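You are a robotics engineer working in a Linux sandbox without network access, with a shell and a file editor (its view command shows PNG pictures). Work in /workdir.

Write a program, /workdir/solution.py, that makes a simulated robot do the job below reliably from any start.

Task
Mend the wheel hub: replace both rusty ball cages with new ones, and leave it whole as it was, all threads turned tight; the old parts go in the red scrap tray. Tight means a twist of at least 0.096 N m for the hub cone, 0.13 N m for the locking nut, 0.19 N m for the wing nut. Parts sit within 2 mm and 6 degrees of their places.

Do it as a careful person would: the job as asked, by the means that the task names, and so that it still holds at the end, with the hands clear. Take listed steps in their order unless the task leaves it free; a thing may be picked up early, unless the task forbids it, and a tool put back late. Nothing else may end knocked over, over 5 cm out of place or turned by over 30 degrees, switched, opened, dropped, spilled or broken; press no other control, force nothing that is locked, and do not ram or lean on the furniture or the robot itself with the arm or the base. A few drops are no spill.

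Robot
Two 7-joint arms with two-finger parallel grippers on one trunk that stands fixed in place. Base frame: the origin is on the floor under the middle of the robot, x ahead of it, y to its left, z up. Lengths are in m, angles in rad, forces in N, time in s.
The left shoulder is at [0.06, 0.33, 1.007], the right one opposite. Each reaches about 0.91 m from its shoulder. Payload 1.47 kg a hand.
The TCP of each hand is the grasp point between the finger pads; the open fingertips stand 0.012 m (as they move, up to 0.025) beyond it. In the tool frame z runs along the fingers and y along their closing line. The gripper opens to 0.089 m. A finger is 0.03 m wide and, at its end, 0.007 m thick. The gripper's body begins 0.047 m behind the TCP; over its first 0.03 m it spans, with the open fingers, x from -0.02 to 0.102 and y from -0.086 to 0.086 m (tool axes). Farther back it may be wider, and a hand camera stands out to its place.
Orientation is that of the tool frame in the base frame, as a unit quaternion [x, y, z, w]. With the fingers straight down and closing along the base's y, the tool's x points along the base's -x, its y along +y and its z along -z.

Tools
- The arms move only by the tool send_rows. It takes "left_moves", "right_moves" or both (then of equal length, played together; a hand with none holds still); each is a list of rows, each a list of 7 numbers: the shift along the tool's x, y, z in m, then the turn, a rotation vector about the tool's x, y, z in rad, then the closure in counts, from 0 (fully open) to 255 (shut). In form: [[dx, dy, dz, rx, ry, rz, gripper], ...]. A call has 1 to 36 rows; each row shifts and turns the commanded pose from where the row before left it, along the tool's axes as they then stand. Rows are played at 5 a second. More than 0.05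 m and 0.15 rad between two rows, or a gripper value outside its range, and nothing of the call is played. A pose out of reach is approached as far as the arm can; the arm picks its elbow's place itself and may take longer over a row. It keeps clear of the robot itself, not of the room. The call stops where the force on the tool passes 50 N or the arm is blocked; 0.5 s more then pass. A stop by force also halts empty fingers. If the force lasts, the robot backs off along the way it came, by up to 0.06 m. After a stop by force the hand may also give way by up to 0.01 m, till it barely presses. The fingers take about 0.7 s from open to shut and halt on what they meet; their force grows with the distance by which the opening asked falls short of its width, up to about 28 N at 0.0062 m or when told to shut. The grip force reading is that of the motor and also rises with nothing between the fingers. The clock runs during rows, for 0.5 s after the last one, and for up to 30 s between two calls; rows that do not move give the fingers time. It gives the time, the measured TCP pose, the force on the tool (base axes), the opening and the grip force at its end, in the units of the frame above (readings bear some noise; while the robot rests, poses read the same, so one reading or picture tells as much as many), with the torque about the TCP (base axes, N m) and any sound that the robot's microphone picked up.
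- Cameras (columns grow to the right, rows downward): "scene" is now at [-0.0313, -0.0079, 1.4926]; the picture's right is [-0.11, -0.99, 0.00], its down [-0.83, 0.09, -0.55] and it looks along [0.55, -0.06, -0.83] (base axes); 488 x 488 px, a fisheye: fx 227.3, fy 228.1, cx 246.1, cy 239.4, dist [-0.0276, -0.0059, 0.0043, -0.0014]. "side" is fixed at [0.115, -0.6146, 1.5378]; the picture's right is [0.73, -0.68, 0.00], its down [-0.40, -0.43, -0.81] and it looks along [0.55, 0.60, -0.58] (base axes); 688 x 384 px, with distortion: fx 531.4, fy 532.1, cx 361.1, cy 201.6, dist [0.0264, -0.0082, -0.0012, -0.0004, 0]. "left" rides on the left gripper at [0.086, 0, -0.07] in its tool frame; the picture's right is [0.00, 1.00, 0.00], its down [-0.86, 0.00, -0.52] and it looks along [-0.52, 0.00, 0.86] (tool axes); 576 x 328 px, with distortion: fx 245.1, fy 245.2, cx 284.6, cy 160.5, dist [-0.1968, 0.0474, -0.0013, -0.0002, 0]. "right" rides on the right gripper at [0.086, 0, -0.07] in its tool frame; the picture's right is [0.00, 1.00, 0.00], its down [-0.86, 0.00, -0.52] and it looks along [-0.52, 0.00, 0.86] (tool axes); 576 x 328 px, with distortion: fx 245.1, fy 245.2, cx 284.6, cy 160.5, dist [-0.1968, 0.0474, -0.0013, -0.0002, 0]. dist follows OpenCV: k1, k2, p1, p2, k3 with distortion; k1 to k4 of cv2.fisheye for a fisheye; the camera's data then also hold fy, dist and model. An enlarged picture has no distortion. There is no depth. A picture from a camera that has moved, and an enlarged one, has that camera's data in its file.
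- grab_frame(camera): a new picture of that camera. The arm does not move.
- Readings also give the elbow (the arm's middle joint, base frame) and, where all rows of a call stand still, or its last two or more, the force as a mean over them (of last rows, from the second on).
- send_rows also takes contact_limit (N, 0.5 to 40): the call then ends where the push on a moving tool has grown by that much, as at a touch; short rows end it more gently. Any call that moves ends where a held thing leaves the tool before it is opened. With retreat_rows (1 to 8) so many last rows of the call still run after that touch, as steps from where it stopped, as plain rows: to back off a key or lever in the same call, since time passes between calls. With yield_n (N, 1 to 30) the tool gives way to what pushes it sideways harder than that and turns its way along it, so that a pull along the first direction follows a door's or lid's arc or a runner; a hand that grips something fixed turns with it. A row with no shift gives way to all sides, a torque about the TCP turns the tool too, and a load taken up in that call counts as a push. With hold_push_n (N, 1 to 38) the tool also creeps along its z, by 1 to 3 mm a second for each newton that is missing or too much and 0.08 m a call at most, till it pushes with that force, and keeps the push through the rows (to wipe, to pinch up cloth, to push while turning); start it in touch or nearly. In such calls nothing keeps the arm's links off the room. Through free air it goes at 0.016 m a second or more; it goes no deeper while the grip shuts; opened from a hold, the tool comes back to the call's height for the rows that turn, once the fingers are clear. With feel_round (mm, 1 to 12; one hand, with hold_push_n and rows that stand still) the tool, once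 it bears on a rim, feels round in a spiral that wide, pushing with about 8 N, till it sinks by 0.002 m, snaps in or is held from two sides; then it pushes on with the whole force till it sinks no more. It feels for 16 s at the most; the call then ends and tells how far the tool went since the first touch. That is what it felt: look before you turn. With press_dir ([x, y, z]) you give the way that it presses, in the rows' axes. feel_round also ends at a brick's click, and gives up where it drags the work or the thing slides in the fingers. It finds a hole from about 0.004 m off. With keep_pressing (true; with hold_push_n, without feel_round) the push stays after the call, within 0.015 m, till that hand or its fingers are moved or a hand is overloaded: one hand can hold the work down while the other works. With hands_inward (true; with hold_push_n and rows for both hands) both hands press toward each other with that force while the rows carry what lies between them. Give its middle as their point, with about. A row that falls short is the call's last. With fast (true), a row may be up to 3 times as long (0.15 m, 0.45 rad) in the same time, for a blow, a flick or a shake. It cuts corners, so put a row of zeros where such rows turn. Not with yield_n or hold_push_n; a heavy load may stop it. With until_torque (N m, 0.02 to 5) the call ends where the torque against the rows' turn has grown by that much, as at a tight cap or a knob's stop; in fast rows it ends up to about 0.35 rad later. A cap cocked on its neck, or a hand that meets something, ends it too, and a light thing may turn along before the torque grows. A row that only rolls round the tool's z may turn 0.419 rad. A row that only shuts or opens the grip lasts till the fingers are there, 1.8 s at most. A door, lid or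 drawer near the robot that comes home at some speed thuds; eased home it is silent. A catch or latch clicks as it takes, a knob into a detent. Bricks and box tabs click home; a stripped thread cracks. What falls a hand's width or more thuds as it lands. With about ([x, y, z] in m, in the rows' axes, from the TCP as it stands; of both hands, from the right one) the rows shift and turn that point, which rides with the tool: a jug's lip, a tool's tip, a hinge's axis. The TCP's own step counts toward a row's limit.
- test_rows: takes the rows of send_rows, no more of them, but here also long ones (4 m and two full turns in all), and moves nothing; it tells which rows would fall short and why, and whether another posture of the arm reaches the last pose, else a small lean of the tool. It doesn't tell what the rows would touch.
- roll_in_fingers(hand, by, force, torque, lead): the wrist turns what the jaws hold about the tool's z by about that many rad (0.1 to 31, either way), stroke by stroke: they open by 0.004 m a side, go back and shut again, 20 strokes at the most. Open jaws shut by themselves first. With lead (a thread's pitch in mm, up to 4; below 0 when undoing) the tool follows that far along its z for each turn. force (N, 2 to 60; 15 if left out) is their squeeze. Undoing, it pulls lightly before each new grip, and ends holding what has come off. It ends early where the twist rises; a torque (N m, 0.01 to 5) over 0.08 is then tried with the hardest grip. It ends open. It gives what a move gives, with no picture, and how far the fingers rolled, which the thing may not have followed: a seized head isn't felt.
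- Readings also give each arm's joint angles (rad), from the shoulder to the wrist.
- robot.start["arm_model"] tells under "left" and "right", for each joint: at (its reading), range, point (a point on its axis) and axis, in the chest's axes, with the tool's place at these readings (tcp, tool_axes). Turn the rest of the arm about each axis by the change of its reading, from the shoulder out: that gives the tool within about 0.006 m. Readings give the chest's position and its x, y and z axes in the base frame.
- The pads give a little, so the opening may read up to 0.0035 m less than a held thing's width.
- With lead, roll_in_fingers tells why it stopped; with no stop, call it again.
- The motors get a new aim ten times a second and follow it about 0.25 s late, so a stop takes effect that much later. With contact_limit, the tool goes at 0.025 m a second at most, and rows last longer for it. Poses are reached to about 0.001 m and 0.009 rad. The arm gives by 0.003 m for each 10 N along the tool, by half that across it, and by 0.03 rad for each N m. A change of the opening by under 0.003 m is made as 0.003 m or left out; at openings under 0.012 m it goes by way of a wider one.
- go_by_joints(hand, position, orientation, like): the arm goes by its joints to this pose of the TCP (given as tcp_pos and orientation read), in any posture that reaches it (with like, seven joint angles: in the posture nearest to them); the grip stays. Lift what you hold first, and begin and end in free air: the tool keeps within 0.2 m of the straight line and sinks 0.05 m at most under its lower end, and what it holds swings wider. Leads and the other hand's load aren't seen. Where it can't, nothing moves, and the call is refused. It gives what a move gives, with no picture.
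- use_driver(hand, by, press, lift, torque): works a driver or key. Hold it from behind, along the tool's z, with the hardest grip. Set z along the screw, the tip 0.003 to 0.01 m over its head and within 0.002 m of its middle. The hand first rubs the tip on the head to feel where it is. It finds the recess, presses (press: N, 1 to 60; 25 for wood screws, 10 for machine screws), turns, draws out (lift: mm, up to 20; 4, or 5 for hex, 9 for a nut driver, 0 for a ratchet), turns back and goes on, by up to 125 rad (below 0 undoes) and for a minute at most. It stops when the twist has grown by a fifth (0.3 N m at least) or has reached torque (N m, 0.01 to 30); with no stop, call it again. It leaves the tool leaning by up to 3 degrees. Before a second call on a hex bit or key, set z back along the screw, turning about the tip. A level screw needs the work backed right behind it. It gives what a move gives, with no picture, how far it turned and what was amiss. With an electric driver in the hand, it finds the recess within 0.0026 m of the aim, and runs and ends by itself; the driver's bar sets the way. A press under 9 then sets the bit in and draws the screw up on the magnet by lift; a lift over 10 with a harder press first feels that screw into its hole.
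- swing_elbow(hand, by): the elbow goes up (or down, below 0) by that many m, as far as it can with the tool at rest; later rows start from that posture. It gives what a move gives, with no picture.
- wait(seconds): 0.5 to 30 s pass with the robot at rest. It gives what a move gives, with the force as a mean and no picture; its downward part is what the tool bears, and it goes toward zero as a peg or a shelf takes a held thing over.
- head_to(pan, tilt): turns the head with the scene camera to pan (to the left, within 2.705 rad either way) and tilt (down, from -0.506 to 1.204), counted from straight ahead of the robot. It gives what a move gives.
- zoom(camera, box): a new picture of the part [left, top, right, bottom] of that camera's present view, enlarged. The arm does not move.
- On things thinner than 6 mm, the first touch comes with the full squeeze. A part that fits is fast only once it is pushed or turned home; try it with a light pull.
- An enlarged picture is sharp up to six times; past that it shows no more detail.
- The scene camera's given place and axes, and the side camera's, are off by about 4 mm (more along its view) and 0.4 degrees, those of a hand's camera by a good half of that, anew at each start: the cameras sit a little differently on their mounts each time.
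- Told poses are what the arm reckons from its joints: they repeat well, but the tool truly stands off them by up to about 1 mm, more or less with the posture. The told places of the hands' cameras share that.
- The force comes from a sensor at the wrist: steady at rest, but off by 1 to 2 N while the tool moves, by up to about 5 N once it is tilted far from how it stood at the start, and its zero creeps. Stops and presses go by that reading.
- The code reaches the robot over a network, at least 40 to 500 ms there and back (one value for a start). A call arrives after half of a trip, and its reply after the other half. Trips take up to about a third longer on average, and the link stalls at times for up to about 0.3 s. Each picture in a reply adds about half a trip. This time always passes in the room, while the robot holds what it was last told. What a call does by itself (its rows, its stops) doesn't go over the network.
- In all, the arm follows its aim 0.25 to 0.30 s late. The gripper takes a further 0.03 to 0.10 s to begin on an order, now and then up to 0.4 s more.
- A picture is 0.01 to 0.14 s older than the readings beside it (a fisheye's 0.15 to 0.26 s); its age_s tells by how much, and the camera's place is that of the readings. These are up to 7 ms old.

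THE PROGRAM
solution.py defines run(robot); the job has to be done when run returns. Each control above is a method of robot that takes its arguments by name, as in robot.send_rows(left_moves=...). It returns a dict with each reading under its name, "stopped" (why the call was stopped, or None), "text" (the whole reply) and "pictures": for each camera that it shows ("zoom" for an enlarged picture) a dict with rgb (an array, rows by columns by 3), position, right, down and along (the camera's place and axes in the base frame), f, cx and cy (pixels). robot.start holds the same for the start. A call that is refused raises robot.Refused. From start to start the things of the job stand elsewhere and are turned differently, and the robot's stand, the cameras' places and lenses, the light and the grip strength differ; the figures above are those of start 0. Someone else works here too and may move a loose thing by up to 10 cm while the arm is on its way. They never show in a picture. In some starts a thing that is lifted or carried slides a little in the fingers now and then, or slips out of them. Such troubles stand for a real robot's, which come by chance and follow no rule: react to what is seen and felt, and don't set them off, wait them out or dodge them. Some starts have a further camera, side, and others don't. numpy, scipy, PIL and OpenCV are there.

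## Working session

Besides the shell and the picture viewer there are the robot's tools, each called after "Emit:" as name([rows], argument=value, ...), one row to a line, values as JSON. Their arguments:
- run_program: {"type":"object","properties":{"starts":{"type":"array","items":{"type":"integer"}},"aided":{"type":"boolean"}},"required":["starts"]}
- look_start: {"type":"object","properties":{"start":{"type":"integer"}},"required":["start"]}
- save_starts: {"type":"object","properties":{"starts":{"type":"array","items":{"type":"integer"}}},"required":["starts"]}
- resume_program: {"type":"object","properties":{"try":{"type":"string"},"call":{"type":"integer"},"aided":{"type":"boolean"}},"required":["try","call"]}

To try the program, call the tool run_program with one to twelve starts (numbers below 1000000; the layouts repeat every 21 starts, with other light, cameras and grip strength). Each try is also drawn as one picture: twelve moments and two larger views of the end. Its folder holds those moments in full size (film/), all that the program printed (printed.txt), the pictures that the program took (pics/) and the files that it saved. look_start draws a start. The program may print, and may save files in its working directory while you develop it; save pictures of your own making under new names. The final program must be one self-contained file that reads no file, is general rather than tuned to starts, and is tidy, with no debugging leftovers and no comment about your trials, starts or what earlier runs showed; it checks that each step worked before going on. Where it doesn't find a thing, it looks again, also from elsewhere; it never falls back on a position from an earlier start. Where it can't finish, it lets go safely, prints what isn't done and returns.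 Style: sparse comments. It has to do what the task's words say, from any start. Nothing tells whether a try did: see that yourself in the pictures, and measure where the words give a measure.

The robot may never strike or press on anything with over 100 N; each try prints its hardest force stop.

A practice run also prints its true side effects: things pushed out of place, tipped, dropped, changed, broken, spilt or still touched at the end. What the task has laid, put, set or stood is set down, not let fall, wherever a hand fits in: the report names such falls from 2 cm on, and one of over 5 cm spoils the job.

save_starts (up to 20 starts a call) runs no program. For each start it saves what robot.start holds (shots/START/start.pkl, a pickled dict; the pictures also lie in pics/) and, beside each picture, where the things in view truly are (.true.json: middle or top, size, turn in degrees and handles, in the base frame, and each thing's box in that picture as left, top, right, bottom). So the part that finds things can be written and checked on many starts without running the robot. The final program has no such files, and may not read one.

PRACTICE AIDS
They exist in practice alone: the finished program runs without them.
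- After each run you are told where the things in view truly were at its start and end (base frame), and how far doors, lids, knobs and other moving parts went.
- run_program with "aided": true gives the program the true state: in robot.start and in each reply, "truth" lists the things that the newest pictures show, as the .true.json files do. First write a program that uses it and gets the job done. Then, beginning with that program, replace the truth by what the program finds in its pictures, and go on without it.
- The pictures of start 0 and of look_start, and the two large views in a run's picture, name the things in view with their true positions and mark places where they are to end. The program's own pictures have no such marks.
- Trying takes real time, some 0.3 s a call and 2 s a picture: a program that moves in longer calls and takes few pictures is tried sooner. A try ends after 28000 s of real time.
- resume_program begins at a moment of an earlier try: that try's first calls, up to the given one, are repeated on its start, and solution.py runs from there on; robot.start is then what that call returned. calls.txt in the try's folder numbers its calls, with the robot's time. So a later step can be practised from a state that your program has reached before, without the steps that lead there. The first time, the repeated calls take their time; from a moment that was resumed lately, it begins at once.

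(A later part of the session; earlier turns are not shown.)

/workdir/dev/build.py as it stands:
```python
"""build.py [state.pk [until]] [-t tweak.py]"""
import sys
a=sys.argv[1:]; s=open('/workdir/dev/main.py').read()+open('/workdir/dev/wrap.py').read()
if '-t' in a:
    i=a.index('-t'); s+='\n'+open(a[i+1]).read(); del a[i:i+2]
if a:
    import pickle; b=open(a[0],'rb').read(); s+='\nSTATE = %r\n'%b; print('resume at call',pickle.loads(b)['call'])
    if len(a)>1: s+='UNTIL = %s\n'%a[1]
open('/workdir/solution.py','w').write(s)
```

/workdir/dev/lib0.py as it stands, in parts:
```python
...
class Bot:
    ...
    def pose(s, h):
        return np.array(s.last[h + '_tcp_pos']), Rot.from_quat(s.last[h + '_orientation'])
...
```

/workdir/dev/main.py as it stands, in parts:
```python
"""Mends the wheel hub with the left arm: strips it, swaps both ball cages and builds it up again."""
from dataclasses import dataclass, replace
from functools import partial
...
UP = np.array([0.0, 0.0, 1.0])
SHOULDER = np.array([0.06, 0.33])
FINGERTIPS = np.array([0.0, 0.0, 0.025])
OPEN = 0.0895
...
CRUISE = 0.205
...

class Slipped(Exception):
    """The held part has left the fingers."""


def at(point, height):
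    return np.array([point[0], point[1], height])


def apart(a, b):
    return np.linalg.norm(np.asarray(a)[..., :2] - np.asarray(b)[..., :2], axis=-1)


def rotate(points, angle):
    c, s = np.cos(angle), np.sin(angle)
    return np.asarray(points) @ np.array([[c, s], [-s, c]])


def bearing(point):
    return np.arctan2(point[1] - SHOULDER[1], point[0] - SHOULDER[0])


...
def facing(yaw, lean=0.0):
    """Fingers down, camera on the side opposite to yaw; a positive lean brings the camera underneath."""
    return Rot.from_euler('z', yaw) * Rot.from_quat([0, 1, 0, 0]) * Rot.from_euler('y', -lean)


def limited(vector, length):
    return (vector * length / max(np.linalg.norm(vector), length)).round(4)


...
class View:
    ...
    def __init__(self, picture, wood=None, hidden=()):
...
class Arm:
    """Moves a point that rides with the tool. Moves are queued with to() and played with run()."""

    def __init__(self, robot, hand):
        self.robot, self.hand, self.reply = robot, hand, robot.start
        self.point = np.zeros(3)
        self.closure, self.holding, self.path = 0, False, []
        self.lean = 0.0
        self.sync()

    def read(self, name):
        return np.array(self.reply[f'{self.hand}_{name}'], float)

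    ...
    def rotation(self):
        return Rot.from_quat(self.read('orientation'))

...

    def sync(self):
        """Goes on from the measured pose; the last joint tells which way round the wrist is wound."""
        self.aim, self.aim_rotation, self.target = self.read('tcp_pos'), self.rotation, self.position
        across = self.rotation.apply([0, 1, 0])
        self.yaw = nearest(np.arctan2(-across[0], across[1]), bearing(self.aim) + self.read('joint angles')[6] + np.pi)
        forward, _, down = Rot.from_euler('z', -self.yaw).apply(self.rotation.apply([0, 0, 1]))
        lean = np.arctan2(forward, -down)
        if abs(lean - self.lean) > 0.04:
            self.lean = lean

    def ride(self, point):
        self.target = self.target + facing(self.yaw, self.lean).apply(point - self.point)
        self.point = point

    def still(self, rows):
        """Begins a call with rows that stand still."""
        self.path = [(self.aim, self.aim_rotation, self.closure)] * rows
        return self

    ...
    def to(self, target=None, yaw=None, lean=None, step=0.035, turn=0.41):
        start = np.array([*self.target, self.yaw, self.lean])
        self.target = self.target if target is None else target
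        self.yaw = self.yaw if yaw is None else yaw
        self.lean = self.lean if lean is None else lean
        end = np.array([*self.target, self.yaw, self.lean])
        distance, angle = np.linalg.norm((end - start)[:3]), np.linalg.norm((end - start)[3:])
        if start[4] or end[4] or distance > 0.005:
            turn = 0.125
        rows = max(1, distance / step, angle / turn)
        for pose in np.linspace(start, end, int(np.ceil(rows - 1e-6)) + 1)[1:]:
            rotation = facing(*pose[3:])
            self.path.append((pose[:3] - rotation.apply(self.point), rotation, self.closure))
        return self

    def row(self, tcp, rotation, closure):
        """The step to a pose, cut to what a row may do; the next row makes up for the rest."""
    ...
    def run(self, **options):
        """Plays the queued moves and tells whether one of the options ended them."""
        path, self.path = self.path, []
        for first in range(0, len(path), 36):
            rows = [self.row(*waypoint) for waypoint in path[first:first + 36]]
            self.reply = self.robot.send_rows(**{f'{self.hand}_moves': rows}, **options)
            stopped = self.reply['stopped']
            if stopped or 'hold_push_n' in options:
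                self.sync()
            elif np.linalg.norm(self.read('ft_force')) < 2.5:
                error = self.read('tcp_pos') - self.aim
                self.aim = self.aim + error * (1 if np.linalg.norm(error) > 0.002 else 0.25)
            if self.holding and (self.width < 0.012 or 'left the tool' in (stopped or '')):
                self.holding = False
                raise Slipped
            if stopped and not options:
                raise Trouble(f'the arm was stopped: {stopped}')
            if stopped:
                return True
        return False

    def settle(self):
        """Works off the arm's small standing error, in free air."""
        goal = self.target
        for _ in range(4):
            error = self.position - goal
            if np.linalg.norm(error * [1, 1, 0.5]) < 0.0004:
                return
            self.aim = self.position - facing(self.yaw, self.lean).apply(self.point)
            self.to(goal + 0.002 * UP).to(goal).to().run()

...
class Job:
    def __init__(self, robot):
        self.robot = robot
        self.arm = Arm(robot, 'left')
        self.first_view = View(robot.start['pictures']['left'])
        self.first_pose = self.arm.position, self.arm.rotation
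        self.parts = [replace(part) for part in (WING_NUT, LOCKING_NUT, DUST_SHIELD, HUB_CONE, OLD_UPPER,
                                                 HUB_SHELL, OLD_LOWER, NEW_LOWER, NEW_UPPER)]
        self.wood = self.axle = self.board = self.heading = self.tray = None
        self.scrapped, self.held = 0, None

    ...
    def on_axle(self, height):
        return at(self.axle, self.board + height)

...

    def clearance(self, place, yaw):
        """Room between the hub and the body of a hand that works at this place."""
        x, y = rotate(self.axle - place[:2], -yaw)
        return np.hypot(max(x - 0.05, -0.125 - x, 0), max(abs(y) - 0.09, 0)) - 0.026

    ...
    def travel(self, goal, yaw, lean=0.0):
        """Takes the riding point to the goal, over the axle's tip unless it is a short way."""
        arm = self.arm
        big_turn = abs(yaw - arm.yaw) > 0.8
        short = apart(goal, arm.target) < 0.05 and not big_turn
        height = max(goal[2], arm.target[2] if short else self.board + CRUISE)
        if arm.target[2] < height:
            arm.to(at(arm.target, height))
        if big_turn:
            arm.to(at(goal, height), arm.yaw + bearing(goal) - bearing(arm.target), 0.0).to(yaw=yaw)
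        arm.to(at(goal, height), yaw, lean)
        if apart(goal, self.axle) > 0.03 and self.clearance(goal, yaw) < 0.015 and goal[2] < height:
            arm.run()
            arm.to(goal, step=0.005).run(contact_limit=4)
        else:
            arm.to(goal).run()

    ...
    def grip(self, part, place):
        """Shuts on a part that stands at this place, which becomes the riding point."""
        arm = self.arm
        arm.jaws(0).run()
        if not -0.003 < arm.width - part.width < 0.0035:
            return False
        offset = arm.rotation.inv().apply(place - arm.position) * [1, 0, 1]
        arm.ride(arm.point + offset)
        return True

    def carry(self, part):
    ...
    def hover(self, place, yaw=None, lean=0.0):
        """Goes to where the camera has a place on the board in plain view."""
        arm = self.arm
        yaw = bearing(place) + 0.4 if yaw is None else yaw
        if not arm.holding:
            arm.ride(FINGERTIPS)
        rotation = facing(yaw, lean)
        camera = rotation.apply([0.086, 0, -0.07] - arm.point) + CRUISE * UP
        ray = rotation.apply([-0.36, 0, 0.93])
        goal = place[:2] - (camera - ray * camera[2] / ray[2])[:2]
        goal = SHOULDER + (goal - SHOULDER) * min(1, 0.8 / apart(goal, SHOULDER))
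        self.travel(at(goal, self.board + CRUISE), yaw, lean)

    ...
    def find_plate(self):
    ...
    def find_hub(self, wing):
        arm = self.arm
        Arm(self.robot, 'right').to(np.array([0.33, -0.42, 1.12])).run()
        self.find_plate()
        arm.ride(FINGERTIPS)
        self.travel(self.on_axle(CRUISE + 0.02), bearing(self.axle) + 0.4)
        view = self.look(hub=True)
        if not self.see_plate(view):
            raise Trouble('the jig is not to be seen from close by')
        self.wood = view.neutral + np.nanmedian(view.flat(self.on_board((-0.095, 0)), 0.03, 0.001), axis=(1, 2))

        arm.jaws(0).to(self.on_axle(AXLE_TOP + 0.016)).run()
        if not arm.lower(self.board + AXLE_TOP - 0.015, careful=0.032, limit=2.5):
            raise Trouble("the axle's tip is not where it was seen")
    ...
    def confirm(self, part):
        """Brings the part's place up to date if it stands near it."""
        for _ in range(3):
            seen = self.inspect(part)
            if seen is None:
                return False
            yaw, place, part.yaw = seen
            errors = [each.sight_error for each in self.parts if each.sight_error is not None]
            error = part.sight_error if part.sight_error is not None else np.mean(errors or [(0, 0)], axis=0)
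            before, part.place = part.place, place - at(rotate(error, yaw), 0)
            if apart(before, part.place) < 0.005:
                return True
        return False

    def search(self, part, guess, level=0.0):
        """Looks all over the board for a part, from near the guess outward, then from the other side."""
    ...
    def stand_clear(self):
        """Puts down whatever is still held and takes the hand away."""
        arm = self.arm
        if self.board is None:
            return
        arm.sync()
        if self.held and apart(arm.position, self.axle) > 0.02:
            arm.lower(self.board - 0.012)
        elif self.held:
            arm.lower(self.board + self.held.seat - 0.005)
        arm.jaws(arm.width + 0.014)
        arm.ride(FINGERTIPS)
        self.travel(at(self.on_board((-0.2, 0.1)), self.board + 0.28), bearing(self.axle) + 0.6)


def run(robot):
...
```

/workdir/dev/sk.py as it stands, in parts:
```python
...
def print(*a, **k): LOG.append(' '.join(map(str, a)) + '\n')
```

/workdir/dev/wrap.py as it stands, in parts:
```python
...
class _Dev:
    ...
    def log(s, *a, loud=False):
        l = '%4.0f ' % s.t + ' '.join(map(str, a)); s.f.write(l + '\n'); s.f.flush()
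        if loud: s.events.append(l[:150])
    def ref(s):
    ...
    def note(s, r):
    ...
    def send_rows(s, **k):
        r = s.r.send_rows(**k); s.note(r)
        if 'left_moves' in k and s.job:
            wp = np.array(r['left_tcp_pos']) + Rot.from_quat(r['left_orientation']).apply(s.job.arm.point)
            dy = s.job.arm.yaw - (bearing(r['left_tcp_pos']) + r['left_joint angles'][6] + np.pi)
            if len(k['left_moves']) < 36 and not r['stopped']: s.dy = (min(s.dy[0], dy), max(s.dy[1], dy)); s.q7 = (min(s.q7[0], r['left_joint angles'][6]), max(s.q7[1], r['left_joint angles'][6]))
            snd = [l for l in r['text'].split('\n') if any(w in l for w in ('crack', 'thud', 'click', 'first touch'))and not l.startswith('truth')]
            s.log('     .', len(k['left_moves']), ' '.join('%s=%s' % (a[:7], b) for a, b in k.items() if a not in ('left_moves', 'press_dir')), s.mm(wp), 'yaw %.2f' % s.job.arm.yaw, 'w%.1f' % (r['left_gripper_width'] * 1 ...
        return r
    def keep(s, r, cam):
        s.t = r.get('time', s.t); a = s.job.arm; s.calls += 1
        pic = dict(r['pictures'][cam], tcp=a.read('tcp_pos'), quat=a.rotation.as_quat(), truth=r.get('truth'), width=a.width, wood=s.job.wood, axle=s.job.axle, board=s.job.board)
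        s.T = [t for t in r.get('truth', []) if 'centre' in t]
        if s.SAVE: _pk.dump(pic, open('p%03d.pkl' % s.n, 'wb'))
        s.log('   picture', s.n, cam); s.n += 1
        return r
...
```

```bash
cd /workdir && python - <<'EOF'
p='dev/main.py'; s=open(p).read()
def rep(a,b,n=1):
    global s
    assert s.count(a)==n,(a,s.count(a)); s=s.replace(a,b)
rep("""SHOULDER = np.array([0.06, 0.33])
""","""SHOULDER = np.array([0.06, 0.33, 1.007])
ARM_LENGTH = 0.646  # from the shoulder to the wrist
WRIST_BEHIND, WRIST_ASIDE = 0.247, 0.076  # from the TCP
""")
rep("""def limited(vector, length):""","""def within_reach(tcp, rotation):
    \"\"\"Draws a place for the TCP in toward the shoulder as far as the arm's length asks.\"\"\"
    axis = rotation.apply(UP)
    inward = at(SHOULDER - tcp, 0) / apart(SHOULDER, tcp)
    for drawn in np.arange(0, 0.4, 0.0005):
        span = tcp + drawn * inward - WRIST_BEHIND * axis - SHOULDER
        if np.hypot(span @ axis, np.linalg.norm(np.cross(span, axis)) - WRIST_ASIDE) < ARM_LENGTH:
            break
    return tcp + drawn * inward


def limited(vector, length):""")
rep("""    def __init__(self, robot, hand):
        self.robot, self.hand, self.reply = robot, hand, robot.start
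""","""    def __init__(self, robot):
        self.robot, self.reply = robot, robot.start
""")
rep("""        self.lean = 0.0
        self.sync()
""","""        self.lean = 0.0
        self.sync(bearing(self.position) + 2.0)
""")
rep("self.reply[f'{self.hand}_{name}']","self.reply[f'left_{name}']")
rep("""    def sync(self):
        \"\"\"Goes on from the measured pose; the last joint tells which way round the wrist is wound.\"\"\"
""","""    def sync(self, rough_yaw):
        \"\"\"Goes on from the measured pose.\"\"\"
""")
rep("bearing(self.aim) + self.read('joint angles')[6] + np.pi)","rough_yaw)")
rep("self.path = [(self.aim, self.aim_rotation, self.closure)] * rows","self.path = [(self.aim, self.aim_rotation, self.closure, self.yaw)] * rows")
rep("""            self.path.append((pose[:3] - rotation.apply(self.point), rotation, self.closure))
""","""            tcp = within_reach(pose[:3] - rotation.apply(self.point), rotation)
            self.path.append((tcp, rotation, self.closure, pose[3]))
""")
rep("""            rows = [self.row(*waypoint) for waypoint in path[first:first + 36]]
            self.reply = self.robot.send_rows(**{f'{self.hand}_moves': rows}, **options)
            stopped = self.reply['stopped']
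            if stopped or 'hold_push_n' in options:
                self.sync()
""","""            chunk = path[first:first + 36]
            self.reply = self.robot.send_rows(left_moves=[self.row(*each[:3]) for each in chunk], **options)
            stopped, short = self.reply['stopped'], 'out of reach' in self.reply['text']
            if stopped or short or 'hold_push_n' in options:
                yaws = [each[3] for each in chunk]
                self.sync((min(yaws) + max(yaws)) / 2)
""")
rep("""            if stopped and not options:
""","""            if short:
                raise OutOfReach('a pose is out of reach')
            if stopped and not options:
""")
rep("""class Slipped(Exception):""","""class OutOfReach(Trouble):
    \"\"\"The arm fell short of a pose.\"\"\"


class Slipped(Exception):""")
rep("""        for _ in range(4):
            error = self.position - goal
            if np.linalg.norm(error * [1, 1, 0.5]) < 0.0004:
                return
            self.aim = self.position - facing(self.yaw, self.lean).apply(self.point)
""","""        for _ in range(3):
            if np.linalg.norm((self.position - goal) * [1, 1, 0.5]) < 0.0005:
                return
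            self.aim = self.aim + (self.read('tcp_pos') - self.aim) / 3
""")
rep("Arm(robot, 'left')","Arm(robot)")
rep("""        Arm(self.robot, 'right').to(np.array([0.33, -0.42, 1.12])).run()
""","""        self.park_right_hand()
""")
rep("""    def clearance(self, place, yaw):""","""    def park_right_hand(self):
        start = self.robot.start
        shift = Rot.from_quat(start['right_orientation']).inv().apply(RIGHT_REST - start['right_tcp_pos'])
        rows = int(np.linalg.norm(shift) / 0.035) + 1
        self.robot.send_rows(right_moves=[[*(shift / rows).tolist(), 0, 0, 0, 0]] * rows)

    def clearance(self, place, yaw):""")
rep("FINGERTIPS = ","RIGHT_REST = np.array([0.33, -0.42, 1.12])\nFINGERTIPS = ")
rep("""        arm.ride(arm.point + offset)
        return True""","""        arm.ride(arm.point + offset)
        arm.target = arm.position
        return True""")
rep("""        goal = SHOULDER + (goal - SHOULDER) * min(1, 0.8 / apart(goal, SHOULDER))
""","")
rep("""        arm.sync()
        if self.held and""","""        if self.held and""")
rep("self.travel(self.on_axle(CRUISE + 0.02), bearing(self.axle) + 0.4)","self.travel(self.on_axle(CRUISE + 0.015), bearing(self.axle) + 0.4)")
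open(p,'w').write(s)
p='dev/wrap.py'; s=open(p).read()
rep("for w in ('crack', 'thud', 'click', 'first touch'))","for w in ('crack', 'thud', 'click', 'first touch', 'out of reach'))")
rep("""'Tz', r['left_wrist_torque'][2], (r""","""'Tz', r['left_wrist_torque'][2], 'q', np.round(r['left_joint angles'], 1), 'ez %.2f' % r['left_elbow'][2], (r""")
rep("s.events.append(l[:150])","s.events.append(l[:260])")
open(p,'w').write(s)
EOF
python dev/build.py runs/023_start11/state07.pk 8
```

```text
resume at call 143
```

Emit:
resume_program(try="023_start11", call=143, aided=true)

```text
start 11: the program ran to its end; ended at 348 s after 9 calls; force stops 0; side effects: none; picture: runs/025_start11/film.png
truly, at the start (base frame, m): new ball cage middle [0.495, -0.05, 0.774], turned -90.0 degrees; hub shell middle [0.6, 0.1, 0.85], turned -90.0 degrees; new ball cage middle [0.495, -0.11, 0.774], turned -90.0 degrees; dust shield middle [0.6, 0.1, 0.898], turned -90.0 degrees; locking nut middle [0.6, 0.1, 0.909], turned -90.0 degrees; wing nut middle [0.6, 0.1, 0.925], turned -90.0 degrees; red scrap tray top [0.615, -0.13, 0.763], turned -90.0 degrees; hub board middle [0.56, 0.1, 0.767], turned -90.0 degrees; axle jig middle [0.6, 0.1, 0.848], turned -90.0 degrees
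truly, at the end (base frame, m): new ball cage middle [0.495, -0.05, 0.774], turned -90.0 degrees; hub shell middle [0.6, 0.1, 0.85], turned -90.0 degrees; new ball cage middle [0.495, -0.11, 0.774], turned -90.0 degrees; dust shield middle [0.485, 0.041, 0.765], turned -98.0 degrees; hub cone middle [0.565, 0.3, 0.766], turned 107.0 degrees; locking nut middle [0.485, 0.101, 0.763], turned -158.0 degrees; wing nut middle [0.485, 0.16, 0.77], turned 158.0 degrees; rusty ball cage middle [0.616, -0.096, 0.766], turned -107.0 degrees; red scrap tray top [0.615, -0.128, 0.763], turned -90.0 degrees; red scrap tray middle [0.615, -0.128, 0.771], turned -90.0 degrees; axle jig middle [0.6, 0.1, 0.848], turned -90.0 degrees; leaflet middle [0.791, -0.285, 0.883], turned -90.0 degrees; hub board middle [0.56, 0.1, 0.767], turned -90.0 degrees; pliers handle middle [0.824, -0.04, 0.755], turned to -0.0 degrees (shut -6.0, open 32.0); pliers middle [0.816, -0.044, 0.755], turned -90.0 degrees; box spanner middle [0.828, 0.052, 0.767], turned -72.0 degrees
truly, parts that move: pliers handle turns from -6 (shut) to 32 (open) degrees: -0 at the start, -0 to -0 on the way, -0 at the end; fourth length of chain turns from -100 (shut) to 100 (open) degrees: 0 at the start, 0 to 0 on the way, 0 at the end; fifth length of chain turns from -100 (shut) to 100 (open) degrees: -0 at the start, -0 to -0 on the way, -0 at the end; third length of chain turns from -100 (shut) to 100 (open) degrees: -0 at the start, -0 to -0 on the way, -0 at the end; sixth length of chain turns from -100 (shut) to 100 (open) degrees: -0 at the start, -0 to -0 on the way, -0 at the end; seventh length of chain turns from -100 (shut) to 100 (open) degrees: 0 at the start, 0 to 0 on the way, 0 at the end; second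 length of chain turns from -100 (shut) to 100 (open) degrees: -0 at the start, -0 to -0 on the way, -0 at the end
Stopped: a pose is out of reach. Not done: take off the upper rusty cage.
The hand may not be clear: a pose is out of reach.
 334      . 13  [13.9 -196.9 204.9] yaw 2.43 w25.6 F [-0.1, 0.5, -0.4] Tz -0.04 q [ 3.1 -1.1 -1.6  1.6  1.2 -1.  -2. ] ez 1.14  left hand out of reach, approached as far as the arm can: row 7 (row 7: joint 1 at its end (1 is at the shoulder); short by 0.026 m 
 348      . 29  [24.5 -202.7 232.5] yaw 0.20 w39.2 F [-0.2, 0.6, -0.6] Tz -0.06 q [ 3.1 -1.1 -1.6  1.6  1.3 -1.  -2.1] ez 1.14  left hand out of reach, approached as far as the arm can: row 8 (row 8: joint 1 at its end (1 is at the shoulder); short by 0.016 m 
turns [] calls 152 pics 0 dy -0.2 2.0 q7 -2.06 -0.20 time 348 real 41
```

```bash
cd /workdir && python - <<'EOF'
p='dev/main.py'; s=open(p).read()
def rep(a,b,n=1):
    global s
    assert s.count(a)==n,(a,s.count(a)); s=s.replace(a,b)
rep("""    def settle(self):""","""    def unwind(self, height):
        \"\"\"Goes by the joints to a half-stretched posture that leaves every joint room both ways.\"\"\"
        ahead = bearing(self.position)
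        place = at(SHOULDER[:2] + rotate((0.53, 0), ahead), height)
        self.reply = self.robot.go_by_joints(hand='left', position=place.tolist(),
                                             orientation=facing(ahead + 0.6).as_quat().tolist(),
                                             like=[-ahead - 0.4, 0.3, 0.4, 1.8, 0.0, 1.5, -2.5])
        self.sync(ahead + 0.6)

    def settle(self):""")
rep("""        \"\"\"Takes the riding point to the goal, over the axle's tip unless it is a short way.\"\"\"
        arm = self.arm
""","""        \"\"\"Takes the riding point to the goal, from a fresh posture if a joint comes to its end.\"\"\"
        arm = self.arm
        try:
            self.route(goal, yaw, lean)
        except OutOfReach:
            with suppress(OutOfReach):
                arm.to(at(arm.target, self.board + CRUISE + 0.07)).run()
            arm.unwind(self.board + CRUISE + 0.15)
            self.route(goal, yaw, lean)

    def route(self, goal, yaw, lean):
        \"\"\"Goes over the axle's tip unless it is a short way.\"\"\"
        arm = self.arm
""")
rep("from dataclasses import","from contextlib import suppress\nfrom dataclasses import")
rep("""        self.find_plate()
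""","""        self.find_plate()
        arm.unwind(self.board + CRUISE + 0.12)
""")
open(p,'w').write(s)
p='dev/wrap.py'; s=open(p).read()
rep("""    def keep(s, r, cam):""","""    def go_by_joints(s, **k):
        r = s.r.go_by_joints(**k); s.note(r); s.log('   by joints', r['left_tcp_pos'], r['left_joint angles'], r['left_elbow'], r['stopped'], loud=s.t > 30); return r
    def keep(s, r, cam):""")
open(p,'w').write(s)
EOF
python dev/build.py
```

```text
(no output)
```

Emit:
run_program(starts=[11,12,16,1,2,17], aided=true)

```text
start 11: the program ran to its end; ended at 850 s after 374 calls; force stops 0; side effects: none; picture: runs/026_start11/film.png
truly, at the start (base frame, m): new ball cage middle [0.495, -0.05, 0.774], turned -90.0 degrees; hub shell middle [0.6, 0.1, 0.85], turned -90.0 degrees; new ball cage middle [0.495, -0.11, 0.774], turned -90.0 degrees; dust shield middle [0.6, 0.1, 0.898], turned -90.0 degrees; locking nut middle [0.6, 0.1, 0.909], turned -90.0 degrees; wing nut middle [0.6, 0.1, 0.925], turned -90.0 degrees; red scrap tray top [0.615, -0.13, 0.763], turned -90.0 degrees; hub board middle [0.56, 0.1, 0.767], turned -90.0 degrees; axle jig middle [0.6, 0.1, 0.848], turned -90.0 degrees
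truly, at the end (base frame, m): new ball cage middle [0.6, 0.1, 0.814], turned -77.0 degrees; hub shell middle [0.601, 0.099, 0.85], turned -89.0 degrees; new ball cage middle [0.6, 0.1, 0.886], turned -72.0 degrees; dust shield middle [0.601, 0.099, 0.898], turned -90.0 degrees; locking nut middle [0.6, 0.1, 0.909], turned 144.0 degrees; wing nut middle [0.6, 0.1, 0.925], turned 58.0 degrees; rusty ball cage middle [0.617, -0.11, 0.766], turned -97.0 degrees; rusty ball cage middle [0.618, -0.157, 0.766], turned -110.0 degrees; red scrap tray top [0.615, -0.13, 0.763], turned -90.0 degrees; hub board middle [0.56, 0.1, 0.767], turned -90.0 degrees; axle jig middle [0.6, 0.1, 0.848], turned -90.0 degrees; spare pedal middle [0.479, -0.606, 0.761], turned -4.0 degrees
truly, parts that move: pliers handle turns from -6 (shut) to 32 (open) degrees: -0 at the start, -0 to -0 on the way, -0 at the end; fourth length of chain turns from -100 (shut) to 100 (open) degrees: 0 at the start, 0 to 0 on the way, 0 at the end; fifth length of chain turns from -100 (shut) to 100 (open) degrees: -0 at the start, -0 to -0 on the way, -0 at the end; third length of chain turns from -100 (shut) to 100 (open) degrees: -0 at the start, -0 to -0 on the way, -0 at the end; sixth length of chain turns from -100 (shut) to 100 (open) degrees: -0 at the start, -0 to -0 on the way, -0 at the end; seventh length of chain turns from -100 (shut) to 100 (open) degrees: 0 at the start, 0 to 0 on the way, 0 at the end; second length of chain turns from -100 (shut) to 100 (open) degrees: -0 at the start, -0 to -0 on the way, -0 at the end; derailleur cage turns from 0 (shut) to 70 (open) degrees: -0 at the start, -0 to -0 on the way, -0 at the end
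The hub is mended.
 141 ** SLIDE wing nut [ 2.3 -1.1  0.1] tilt 0 w 0.0184 at [-112.8 60.4 19.1]
 620      . 5 hold_pu=8 feel_ro=3 [-0.2 0.5 151.6] yaw 5.35 w17.2 F [-0.6, 0.8, -0.1] Tz -0.01 q [ 1.   0.6 -0.8  1.6  0.4  1.2  2.3] ez 1.24 stopped in row 5 (left hand): it sank and bears again, or is held from the left tool went since the first touch: [0.00
 722 ** SLIDE wing nut [-2.   0.6  0.2] tilt 0 w 0.0188 at [0.8 0.2 197.9]
turns ['-0.01', '-0.04', '0.01'] calls 374 pics 33 dy -1.8 0.5 q7 -3.06 2.40 time 850 real 1591

start 12: the program ran to its end; ended at 880 s after 397 calls; force stops 0; side effects: none; picture: runs/026_start12/film.png
truly, at the start (base frame, m): new ball cage middle [0.595, 0.0, 0.774], turned -90.0 degrees; hub shell middle [0.7, 0.15, 0.85], turned -90.0 degrees; new ball cage middle [0.595, -0.06, 0.774], turned -90.0 degrees; dust shield middle [0.7, 0.15, 0.898], turned -90.0 degrees; locking nut middle [0.7, 0.15, 0.909], turned -90.0 degrees; wing nut middle [0.7, 0.15, 0.925], turned -90.0 degrees; red scrap tray top [0.715, -0.08, 0.763], turned -90.0 degrees; hub board middle [0.66, 0.15, 0.767], turned -90.0 degrees; axle jig middle [0.7, 0.15, 0.848], turned -90.0 degrees
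truly, at the end (base frame, m): new ball cage middle [0.7, 0.15, 0.814], turned -76.0 degrees; hub shell middle [0.701, 0.15, 0.85], turned -90.0 degrees; new ball cage middle [0.7, 0.15, 0.886], turned -75.0 degrees; dust shield middle [0.701, 0.15, 0.898], turned -91.0 degrees; hub cone middle [0.7, 0.15, 0.894], turned 42.0 degrees; locking nut middle [0.7, 0.15, 0.909], turned 156.0 degrees; wing nut middle [0.7, 0.15, 0.925], turned 62.0 degrees; rusty ball cage middle [0.716, -0.057, 0.766], turned -106.0 degrees; rusty ball cage middle [0.718, -0.102, 0.766], turned -108.0 degrees; red scrap tray top [0.715, -0.08, 0.763], turned -90.0 degrees; hub board middle [0.66, 0.15, 0.767], turned -90.0 degrees; axle jig middle [0.7, 0.15, 0.848], turned -90.0 degrees
truly, parts that move: pliers handle turns from -6 (shut) to 32 (open) degrees: -0 at the start, -0 to -0 on the way, -0 at the end; fourth length of chain turns from -100 (shut) to 100 (open) degrees: 0 at the start, 0 to 0 on the way, 0 at the end; fifth length of chain turns from -100 (shut) to 100 (open) degrees: -0 at the start, -0 to -0 on the way, -0 at the end; third length of chain turns from -100 (shut) to 100 (open) degrees: -0 at the start, -0 to -0 on the way, -0 at the end; sixth length of chain turns from -100 (shut) to 100 (open) degrees: -0 at the start, -0 to -0 on the way, -0 at the end; second length of chain turns from -100 (shut) to 100 (open) degrees: -0 at the start, -0 to -0 on the way, -0 at the end; derailleur cage turns from 0 (shut) to 70 (open) degrees: -0 at the start, -0 to -0 on the way, -0 at the end
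The hub is mended.
 144 ** SLIDE wing nut [-1.8  0.8 -0.6] tilt 0 w 0.0184 at [-114.1 61.3 19.8]
 548      . 5 hold_pu=8 feel_ro=3 [-0.1 0.1 130.8] yaw 5.48 w16.9 F [1.1, -0.3, 0.9] Tz 0.02 q [ 0.5  0.8 -0.4  1.1  0.3  1.3  2.5] ez 1.19 stopped in row 5 (left hand): it sank and bears again, or is held from the left tool went since the first touch: [-0.000
 618      . 5 hold_pu=8 feel_ro=3 [-0.5 -0.1 132.7] yaw 0.03 w34.9 F [-0.2, -0.5, 0.9] Tz 0.02 q [ 0.   0.8  0.5  1.1 -0.3  1.3 -2.7] ez 1.18 stopped in row 5 (left hand): it sank and bears again, or is held from the left tool went since the first touch: [-0.0
 635 ** SLIDE locking nut [ 1.4  0.7 -1.1] tilt 0 w 0.0169 at [0.0 -0.3 198.4]
 748 ** SLIDE wing nut [ 1.9 -0.6 -0.2] tilt 0 w 0.0187 at [-0.2 0.1 198.9]
 758      . 5 hold_pu=8 feel_ro=3 [0.4 0.8 160.0] yaw 4.44 w18.7 F [0.6, 0.0, 0.8] Tz 0.05 q [ 0.5  0.8 -0.5  1.   0.4  1.4  1.4] ez 1.18 stopped in row 5 (left hand): it sank and bears again, or is held from the left tool went since the first touch: [-0.0002,
turns ['-0.02', '-0.03', '-0.00'] calls 397 pics 34 dy -1.6 0.4 q7 -2.97 2.52 time 880 real 1639

start 16: the program ran to its end; ended at 867 s after 380 calls; force stops 0; side effects: none; picture: runs/026_start16/film.png
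truly, at the start (base frame, m): new ball cage middle [0.595, -0.05, 0.774], turned -90.0 degrees; hub shell middle [0.7, 0.1, 0.85], turned -90.0 degrees; new ball cage middle [0.595, -0.11, 0.774], turned -90.0 degrees; dust shield middle [0.7, 0.1, 0.898], turned -90.0 degrees; locking nut middle [0.7, 0.1, 0.909], turned -90.0 degrees; wing nut middle [0.7, 0.1, 0.925], turned -90.0 degrees; red scrap tray top [0.715, -0.13, 0.763], turned -90.0 degrees
truly, at the end (base frame, m): new ball cage middle [0.7, 0.099, 0.814], turned -78.0 degrees; hub shell middle [0.7, 0.099, 0.85], turned -90.0 degrees; new ball cage middle [0.7, 0.099, 0.886], turned -74.0 degrees; dust shield middle [0.701, 0.1, 0.898], turned -91.0 degrees; hub cone middle [0.7, 0.1, 0.894], turned 38.0 degrees; locking nut middle [0.7, 0.1, 0.909], turned 156.0 degrees; wing nut middle [0.7, 0.1, 0.925], turned 59.0 degrees; rusty ball cage middle [0.716, -0.109, 0.766], turned -103.0 degrees; rusty ball cage middle [0.717, -0.156, 0.766], turned -108.0 degrees; red scrap tray top [0.715, -0.13, 0.763], turned -90.0 degrees; hub board middle [0.66, 0.1, 0.767], turned -90.0 degrees; axle jig middle [0.7, 0.1, 0.848], turned -90.0 degrees
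truly, parts that move: pliers handle turns from -6 (shut) to 32 (open) degrees: -0 at the start, -0 to -0 on the way, -0 at the end; fourth length of chain turns from -100 (shut) to 100 (open) degrees: 0 at the start, 0 to 0 on the way, 0 at the end; fifth length of chain turns from -100 (shut) to 100 (open) degrees: -0 at the start, -0 to -0 on the way, -0 at the end; third length of chain turns from -100 (shut) to 100 (open) degrees: -0 at the start, -0 to -0 on the way, -0 at the end; sixth length of chain turns from -100 (shut) to 100 (open) degrees: -0 at the start, -0 to -0 on the way, -0 at the end; seventh length of chain turns from -100 (shut) to 100 (open) degrees: 0 at the start, 0 to 0 on the way, 0 at the end; second length of chain turns from -100 (shut) to 100 (open) degrees: -0 at the start, -0 to -0 on the way, -0 at the end; derailleur cage turns from 0 (shut) to 70 (open) degrees: -0 at the start, -0 to -0 on the way, -0 at the end
The hub is mended.

turns ['-0.02', '-0.02', '-0.00'] calls 380 pics 34 dy -1.2 0.7 q7 -3.01 2.48 time 867 real 1637

start 1: the program ran to its end; ended at 911 s after 410 calls; force stops 0; side effects: none; picture: runs/026_start1/film.png
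truly, at the start (base frame, m): new ball cage middle [0.545, 0.1, 0.774], turned -90.0 degrees; hub shell middle [0.65, 0.25, 0.85], turned -90.0 degrees; new ball cage middle [0.545, 0.04, 0.774], turned -90.0 degrees; dust shield middle [0.65, 0.25, 0.898], turned -90.0 degrees; locking nut middle [0.65, 0.25, 0.909], turned -90.0 degrees; wing nut middle [0.65, 0.25, 0.925], turned -90.0 degrees; red scrap tray top [0.642, 0.066, 0.763], turned 98.0 degrees; red scrap tray middle [0.642, 0.066, 0.771], turned 98.0 degrees
truly, at the end (base frame, m): new ball cage middle [0.65, 0.249, 0.814], turned -75.0 degrees; hub shell middle [0.65, 0.249, 0.85], turned -91.0 degrees; new ball cage middle [0.65, 0.25, 0.886], turned -69.0 degrees; dust shield middle [0.65, 0.25, 0.898], turned -93.0 degrees; hub cone middle [0.65, 0.25, 0.894], turned -10.0 degrees; locking nut middle [0.65, 0.25, 0.909], turned 104.0 degrees; wing nut middle [0.65, 0.25, 0.925], turned 69.0 degrees; rusty ball cage middle [0.643, 0.09, 0.766], turned -110.0 degrees; rusty ball cage middle [0.65, 0.046, 0.766], turned -106.0 degrees; red scrap tray top [0.642, 0.066, 0.763], turned 98.0 degrees; hub board middle [0.61, 0.25, 0.767], turned -90.0 degrees; axle jig middle [0.65, 0.25, 0.848], turned -90.0 degrees; spare pedal middle [0.53, -0.456, 0.761], turned -4.0 degrees; spare pedal platform middle [0.526, -0.511, 0.761], turned to 0.0 degrees (shut 0.0, open 360.0)
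truly, parts that move: spare pedal platform turns from 0 (shut) to 360 (open) degrees: 0 at the start, 0 to 0 on the way, 0 at the end; pliers handle turns from -6 (shut) to 32 (open) degrees: -0 at the start, -0 to -0 on the way, -0 at the end; derailleur cage turns from 0 (shut) to 70 (open) degrees: -0 at the start, -0 to -0 on the way, -0 at the end; second length of chain turns from -100 (shut) to 100 (open) degrees: -0 at the start, -0 to -0 on the way, -0 at the end; third length of chain turns from -100 (shut) to 100 (open) degrees: -0 at the start, -0 to -0 on the way, -0 at the end; fourth length of chain turns from -100 (shut) to 100 (open) degrees: 0 at the start, 0 to 0 on the way, 0 at the end; fifth length of chain turns from -100 (shut) to 100 (open) degrees: -0 at the start, -0 to -0 on the way, -0 at the end
The hub is mended.
 177 ** SLIDE wing nut [-2.3  0.9  0.2] tilt 0 w 0.0189 at [-114.9 60.3 19.5]
 577      . 5 hold_pu=8 feel_ro=3 [-0.6 0.6 132.5] yaw 5.62 w16.8 F [0.8, -0.4, 0.9] Tz -0.01 q [ 0.7  0.6 -0.7  1.6  0.4  1.2  2.4] ez 1.23 stopped in row 5 (left hand): it sank and bears again, or is held from the left tool went since the first touch: [-0.00
 768 ** SLIDE wing nut [ 1.6 -1.2 -0.5] tilt 1 w 0.0184 at [0.2 0.5 198.2]
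 786      . 5 hold_pu=8 feel_ro=3 [0.2 -0.1 159.4] yaw 4.59 w18.4 F [0.3, -0.3, 0.5] Tz 0.0 q [ 0.8  0.6 -0.8  1.5  0.5  1.2  1.3] ez 1.23 stopped in row 5 (left hand): it sank and bears again, or is held from the left tool went since the first touch: [-0.0001
turns ['-0.01', '-0.03', '-0.01'] calls 410 pics 45 dy -1.9 0.5 q7 -3.06 2.40 time 911 real 1685

start 2: the program ran to its end; ended at 906 s after 387 calls; force stops 0; side effects: none; picture: runs/026_start2/film.png
truly, at the start (base frame, m): new ball cage middle [0.545, -0.1, 0.774], turned -90.0 degrees; hub shell middle [0.65, 0.05, 0.85], turned -90.0 degrees; new ball cage middle [0.545, -0.16, 0.774], turned -90.0 degrees; dust shield middle [0.65, 0.05, 0.898], turned -90.0 degrees; locking nut middle [0.65, 0.05, 0.909], turned -90.0 degrees; wing nut middle [0.65, 0.05, 0.925], turned -90.0 degrees; red scrap tray top [0.665, -0.18, 0.763], turned -90.0 degrees
truly, at the end (base frame, m): new ball cage middle [0.65, 0.05, 0.814], turned -78.0 degrees; hub shell middle [0.651, 0.05, 0.85], turned -90.0 degrees; new ball cage middle [0.65, 0.05, 0.886], turned -76.0 degrees; dust shield middle [0.65, 0.05, 0.898], turned 168.0 degrees; hub cone middle [0.65, 0.05, 0.894], turned 33.0 degrees; locking nut middle [0.65, 0.05, 0.909], turned 133.0 degrees; wing nut middle [0.65, 0.05, 0.925], turned 51.0 degrees; rusty ball cage middle [0.664, -0.157, 0.766], turned -98.0 degrees; rusty ball cage middle [0.665, -0.201, 0.766], turned -107.0 degrees; red scrap tray top [0.665, -0.18, 0.763], turned -90.0 degrees; hub board middle [0.61, 0.05, 0.767], turned -90.0 degrees; axle jig middle [0.65, 0.05, 0.848], turned -90.0 degrees
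truly, parts that move: pliers handle turns from -6 (shut) to 32 (open) degrees: -0 at the start, -0 to -0 on the way, -0 at the end; fourth length of chain turns from -100 (shut) to 100 (open) degrees: 0 at the start, 0 to 0 on the way, 0 at the end; fifth length of chain turns from -100 (shut) to 100 (open) degrees: -0 at the start, -0 to -0 on the way, -0 at the end; third length of chain turns from -100 (shut) to 100 (open) degrees: -0 at the start, -0 to -0 on the way, -0 at the end; sixth length of chain turns from -100 (shut) to 100 (open) degrees: -0 at the start, -0 to -0 on the way, -0 at the end; second length of chain turns from -100 (shut) to 100 (open) degrees: -0 at the start, -0 to -0 on the way, -0 at the end; seventh length of chain turns from -100 (shut) to 100 (open) degrees: 0 at the start, 0 to 0 on the way, 0 at the end; derailleur cage turns from 0 (shut) to 70 (open) degrees: -0 at the start, -0 to -0 on the way, -0 at the end
The hub is mended.

turns ['-0.01', '-0.07', '-0.01'] calls 387 pics 33 dy -1.7 0.4 q7 -2.98 2.50 time 906 real 1801

start 17: the program ran to its end; ended at 866 s after 381 calls; force stops 0; side effects: none; picture: runs/026_start17/film.png
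truly, at the start (base frame, m): new ball cage middle [0.545, -0.05, 0.774], turned -90.0 degrees; hub shell middle [0.65, 0.1, 0.85], turned -90.0 degrees; new ball cage middle [0.545, -0.11, 0.774], turned -90.0 degrees; dust shield middle [0.65, 0.1, 0.898], turned -90.0 degrees; locking nut middle [0.65, 0.1, 0.909], turned -90.0 degrees; wing nut middle [0.65, 0.1, 0.925], turned -90.0 degrees; red scrap tray top [0.665, -0.13, 0.763], turned -90.0 degrees; hub board middle [0.61, 0.1, 0.767], turned -90.0 degrees; red scrap tray middle [0.665, -0.13, 0.771], turned -90.0 degrees
truly, at the end (base frame, m): new ball cage middle [0.65, 0.1, 0.814], turned -77.0 degrees; hub shell middle [0.649, 0.1, 0.85], turned -90.0 degrees; new ball cage middle [0.65, 0.1, 0.886], turned -71.0 degrees; dust shield middle [0.65, 0.1, 0.898], turned -93.0 degrees; hub cone middle [0.65, 0.1, 0.894], turned 38.0 degrees; locking nut middle [0.65, 0.1, 0.909], turned 161.0 degrees; wing nut middle [0.65, 0.1, 0.925], turned 56.0 degrees; rusty ball cage middle [0.664, -0.109, 0.766], turned -107.0 degrees; rusty ball cage middle [0.663, -0.155, 0.766], turned -109.0 degrees; red scrap tray top [0.665, -0.13, 0.763], turned -90.0 degrees; hub board middle [0.61, 0.1, 0.767], turned -90.0 degrees; axle jig middle [0.65, 0.1, 0.848], turned -90.0 degrees
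truly, parts that move: pliers handle turns from -6 (shut) to 32 (open) degrees: -0 at the start, -0 to -0 on the way, -0 at the end; fourth length of chain turns from -100 (shut) to 100 (open) degrees: 0 at the start, 0 to 0 on the way, 0 at the end; fifth length of chain turns from -100 (shut) to 100 (open) degrees: -0 at the start, -0 to -0 on the way, -0 at the end; third length of chain turns from -100 (shut) to 100 (open) degrees: -0 at the start, -0 to -0 on the way, -0 at the end; sixth length of chain turns from -100 (shut) to 100 (open) degrees: -0 at the start, -0 to -0 on the way, -0 at the end; second length of chain turns from -100 (shut) to 100 (open) degrees: -0 at the start, -0 to -0 on the way, -0 at the end; derailleur cage turns from 0 (shut) to 70 (open) degrees: -0 at the start, -0 to -0 on the way, -0 at the end
The hub is mended.

turns ['-0.01', '0.00', '-0.00'] calls 381 pics 33 dy -1.7 0.5 q7 -3.02 2.52 time 866 real 1641
```

```bash
cd /workdir && cat > dev/q.py <<'EOF'
import re,sys,glob,numpy as np
lim=np.array([[-3.05,3.05],[-2.02,2.06],[-3.05,3.05],[0.4,3.16],[-3.05,3.05],[-1.66,3.1],[-3.05,3.05]])
for d in sorted(glob.glob(sys.argv[1])):
    step='';out={};Q=[];ez=[]
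    for l in open(d+'/log.txt'):
        if '=== STEP' in l: step=l.split()[3]
        m=re.search(r' q \[([^\]]*)\] ez (\S+)',l)
        if m:
            q=np.array(m.group(1).split(),float);Q.append(q);ez.append(float(m.group(2)))
            for j in np.where(np.minimum(q-lim[:,0],lim[:,1]-q)<0.16)[0]: out.setdefault('q%d'%(j+1),set()).add(int(step))
    print(d[5:],np.min(Q,0),np.max(Q,0),min(ez),{k:sorted(v) for k,v in out.items()})
EOF
python dev/q.py 'runs/026_*'; grep -h -E 'match|share|=== STEP|> search' runs/026_start1/log.txt | cut -c1-80 | head -60
```

```text
026_start1 [-0.7 -1.  -1.4  0.6 -2.  -1.  -3.1] [1.6 1.  0.7 2.5 1.  1.8 2.4] 1.14 {'q7': [3, 4, 5, 6, 13, 14, 16]}
026_start11 [-0.3 -1.1 -1.4  0.6 -1.9 -1.  -3.1] [1.9 0.9 0.8 2.5 0.9 1.8 2.4] 1.14 {'q7': [4, 5, 6, 13, 14, 16]}
026_start12 [-0.5 -0.1 -1.1  0.6 -1.8 -0.9 -3. ] [0.8 1.1 0.6 2.3 0.9 1.7 2.5] 1.11 {'q7': [4, 5, 6, 16]}
026_start16 [-0.3 -0.1 -0.9  0.6 -1.  -0.9 -3. ] [1.1 1.1 0.8 2.2 0.9 1.7 2.5] 1.08 {'q7': [6, 13, 16]}
026_start17 [-0.5 -0.6 -1.3  0.6 -1.8 -1.  -3. ] [1.6 1.  0.7 2.4 0.9 1.7 2.5] 1.12 {'q7': [4, 5, 6, 16]}
026_start2 [-0.4 -0.2 -1.1  0.5 -1.8 -0.9 -3. ] [1.2 1.1 0.6 2.3 0.9 1.7 2.5] 1.09 {'q7': [4, 5, 6, 16], 'q4': [7]}
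   0 === STEP 0 find the hub call 0 axle None None
  15    match 0.58 [-1.5 -1.2 154.0] yaw 1.6
  17    match 0.44 [-6.0 -1.8 154.0] yaw 1.6
  20    match 0.61 [-6.6 -5.1 154.0] yaw 1.6
  22    match 0.44 [-0.3 -3.0 154.0] yaw 1.5
  22 === STEP 1 find the scrap tray call 15 axle [650.1 248.7] 0.758200249989500
  27 === STEP 2 find the new cages call 17 axle [650.1 248.7] 0.7582002499895004
  27 > search new upper cage
  29    match 0.35 [-103.0 -207.8 12.0] yaw 0.0
  32    match 0.56 [-103.4 -209.0 12.0] yaw 0.0
  32 > search new lower cage
  34    match 0.25 [-103.4 -150.4 12.0] yaw 0.0
  36    match 0.27 [-102.6 -149.0 12.0] yaw 0.0
  39    match 0.11 [-174.6 -392.2 12.0] yaw 0.0
  41    match 0.17 [94.4 -184.4 12.0] yaw 0.0
  44    match 0.16 [92.0 -260.8 12.0] yaw 0.0
  47    match 0.16 [-27.0 -57.0 12.0] yaw 0.0
  49    match 0.21 [-25.6 -57.0 12.0] yaw 0.0
  52    match 0.06 [-171.6 153.8 12.0] yaw 0.0
  54    match 0.10 [95.0 237.2 12.0] yaw 0.0
  57    match 0.07 [-158.4 424.6 12.0] yaw 0.0
  59    match 0.07 [94.4 331.0 12.0] yaw 0.0
  65    match 0.27 [-108.8 -151.0 12.0] yaw 0.0
  67    match 0.33 [-108.0 -150.2 12.0] yaw 0.0
  72    match 0.55 [-104.0 -149.2 12.0] yaw 0.0
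  72 === STEP 3 take off the wing nut call 49 axle [650.1 248.7] 0.7582002499895
  76    share bare_wood 1.000
 184    match 0.60 [-113.0 61.9 0.0] yaw 3.1
 184 === STEP 4 take off the locking nut call 99 axle [649.4 248.4] 0.7582002499
 188    share bare_wood 1.000
 274    match 0.93 [-113.0 1.6 0.0] yaw 0.2
 274 === STEP 5 take off the dust shield call 134 axle [649.4 248.4] 0.758200249
 277    share bare_wood 1.000
 301    match 0.87 [-113.0 -58.3 0.0] yaw 0.0
 301 === STEP 6 take off the hub cone call 148 axle [649.4 248.4] 0.758200249989
 305    share bare_wood 1.000
 359    match 0.84 [-33.8 202.4 0.0] yaw 0.4
 359 === STEP 7 take off the upper rusty cage call 170 axle [649.4 248.4] 0.7582
 380    share red 0.998
 392    match 0.91 [2.9 -201.5 4.0] yaw 0.0
 392    match 0.14 [-36.6 -238.0 4.0] yaw 0.0
 392 === STEP 8 take off the hub shell call 183 axle [649.4 248.4] 0.75820024998
 396    share bare_wood 1.000
 427    match 0.90 [-33.6 282.5 0.0] yaw 0.0
 427 === STEP 9 take off the lower rusty cage call 197 axle [649.4 248.4] 0.7582
 447    share red 1.000
 457    match 0.92 [-3.9 -159.1 4.0] yaw 0.0
 457    match 0.91 [3.6 -201.6 4.0] yaw 0.0
 457 === STEP 10 fit the new lower cage call 209 axle [649.4 248.4] 0.7582002499
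 460    match 0.55 [-102.4 -148.8 12.0] yaw 0.0
 490 === STEP 11 fit the hub shell call 223 axle [649.4 248.4] 0.758200249989500
 494    match 0.88 [-34.0 282.5 0.0] yaw 0.0
 523 === STEP 12 fit the new upper cage call 236 axle [649.4 248.4] 0.7582002499
 527    match 0.57 [-103.1 -208.9 12.0] yaw 0.0
 547 === STEP 13 fit the hub cone call 246 axle [649.4 248.4] 0.7582002499895004
 551    match 0.85 [-34.0 202.2 0.0] yaw 0.4
 617 === STEP 14 fit the dust shield call 276 axle [649.4 248.4] 0.7582002499895
 621    match 0.87 [-112.8 -58.3 0.0] yaw 0.0
 640 === STEP 15 fit the locking nut call 286 axle [649.4 248.4] 0.7582002499895
 643    match 0.92 [-112.8 1.4 0.0] yaw 0.2
```

```bash
cd /workdir && cat dev/pk.py; for s in 1 11 12 16 2 17; do awk '/STEP 2 /,/STEP 3 /' runs/026_start$s/log.txt | grep -E 'match|picture' | head -8 | awk '{printf "%s %s; ", $2,$3}'; echo; done; python dev/pk.py 3 0.7 runs/026_start1/p00{6,7,8,9}.pkl runs/026_start{11,12,16,2,17}/p006.pkl
```

```text
import sys, pickle, cv2, numpy as np, glob
def pm(files, out, n=3, gamma=0.7, scale=1):
    ims=[]
    for f in files:
        im=pickle.load(open(f,'rb'))['rgb'][:,:,::-1]
        im=np.clip((im/255.)**gamma*255,0,255).astype(np.uint8)
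        if scale!=1: im=cv2.resize(im,None,fx=scale,fy=scale,interpolation=cv2.INTER_AREA if scale<1 else cv2.INTER_CUBIC)
        cv2.putText(im,f.split('start')[-1][:-4],(4,16),0,0.5,(0,255,255),1); ims.append(im)
    H=max(i.shape[0] for i in ims); W=max(i.shape[1] for i in ims)
    ims=[cv2.copyMakeBorder(i,0,H-i.shape[0],0,W-i.shape[1],0) for i in ims]
    while len(ims)%n: ims.append(np.zeros_like(ims[0]))
    cv2.imwrite(out,np.vstack([np.hstack(ims[i:i+n]) for i in range(0,len(ims),n)]))
if __name__=='__main__':
    pm(sys.argv[3:],'/tmp/v/m.png',int(sys.argv[1]),scale=float(sys.argv[2]))
picture 6; match 0.35; picture 7; match 0.56; picture 8; match 0.25; picture 9; match 0.27; 
picture 6; match 0.48; picture 7; match 0.63; picture 8; match 0.36; picture 9; match 0.64; 
picture 6; match 0.37; picture 7; match 0.57; picture 8; match 0.28; picture 9; match 0.33; 
picture 6; match 0.38; picture 7; match 0.56; picture 8; match 0.27; picture 9; match 0.33; 
picture 6; match 0.48; picture 7; match 0.65; picture 8; match 0.34; picture 9; match 0.65; 
picture 6; match 0.43; picture 7; match 0.61; picture 8; match 0.37; picture 9; match 0.62; 
```

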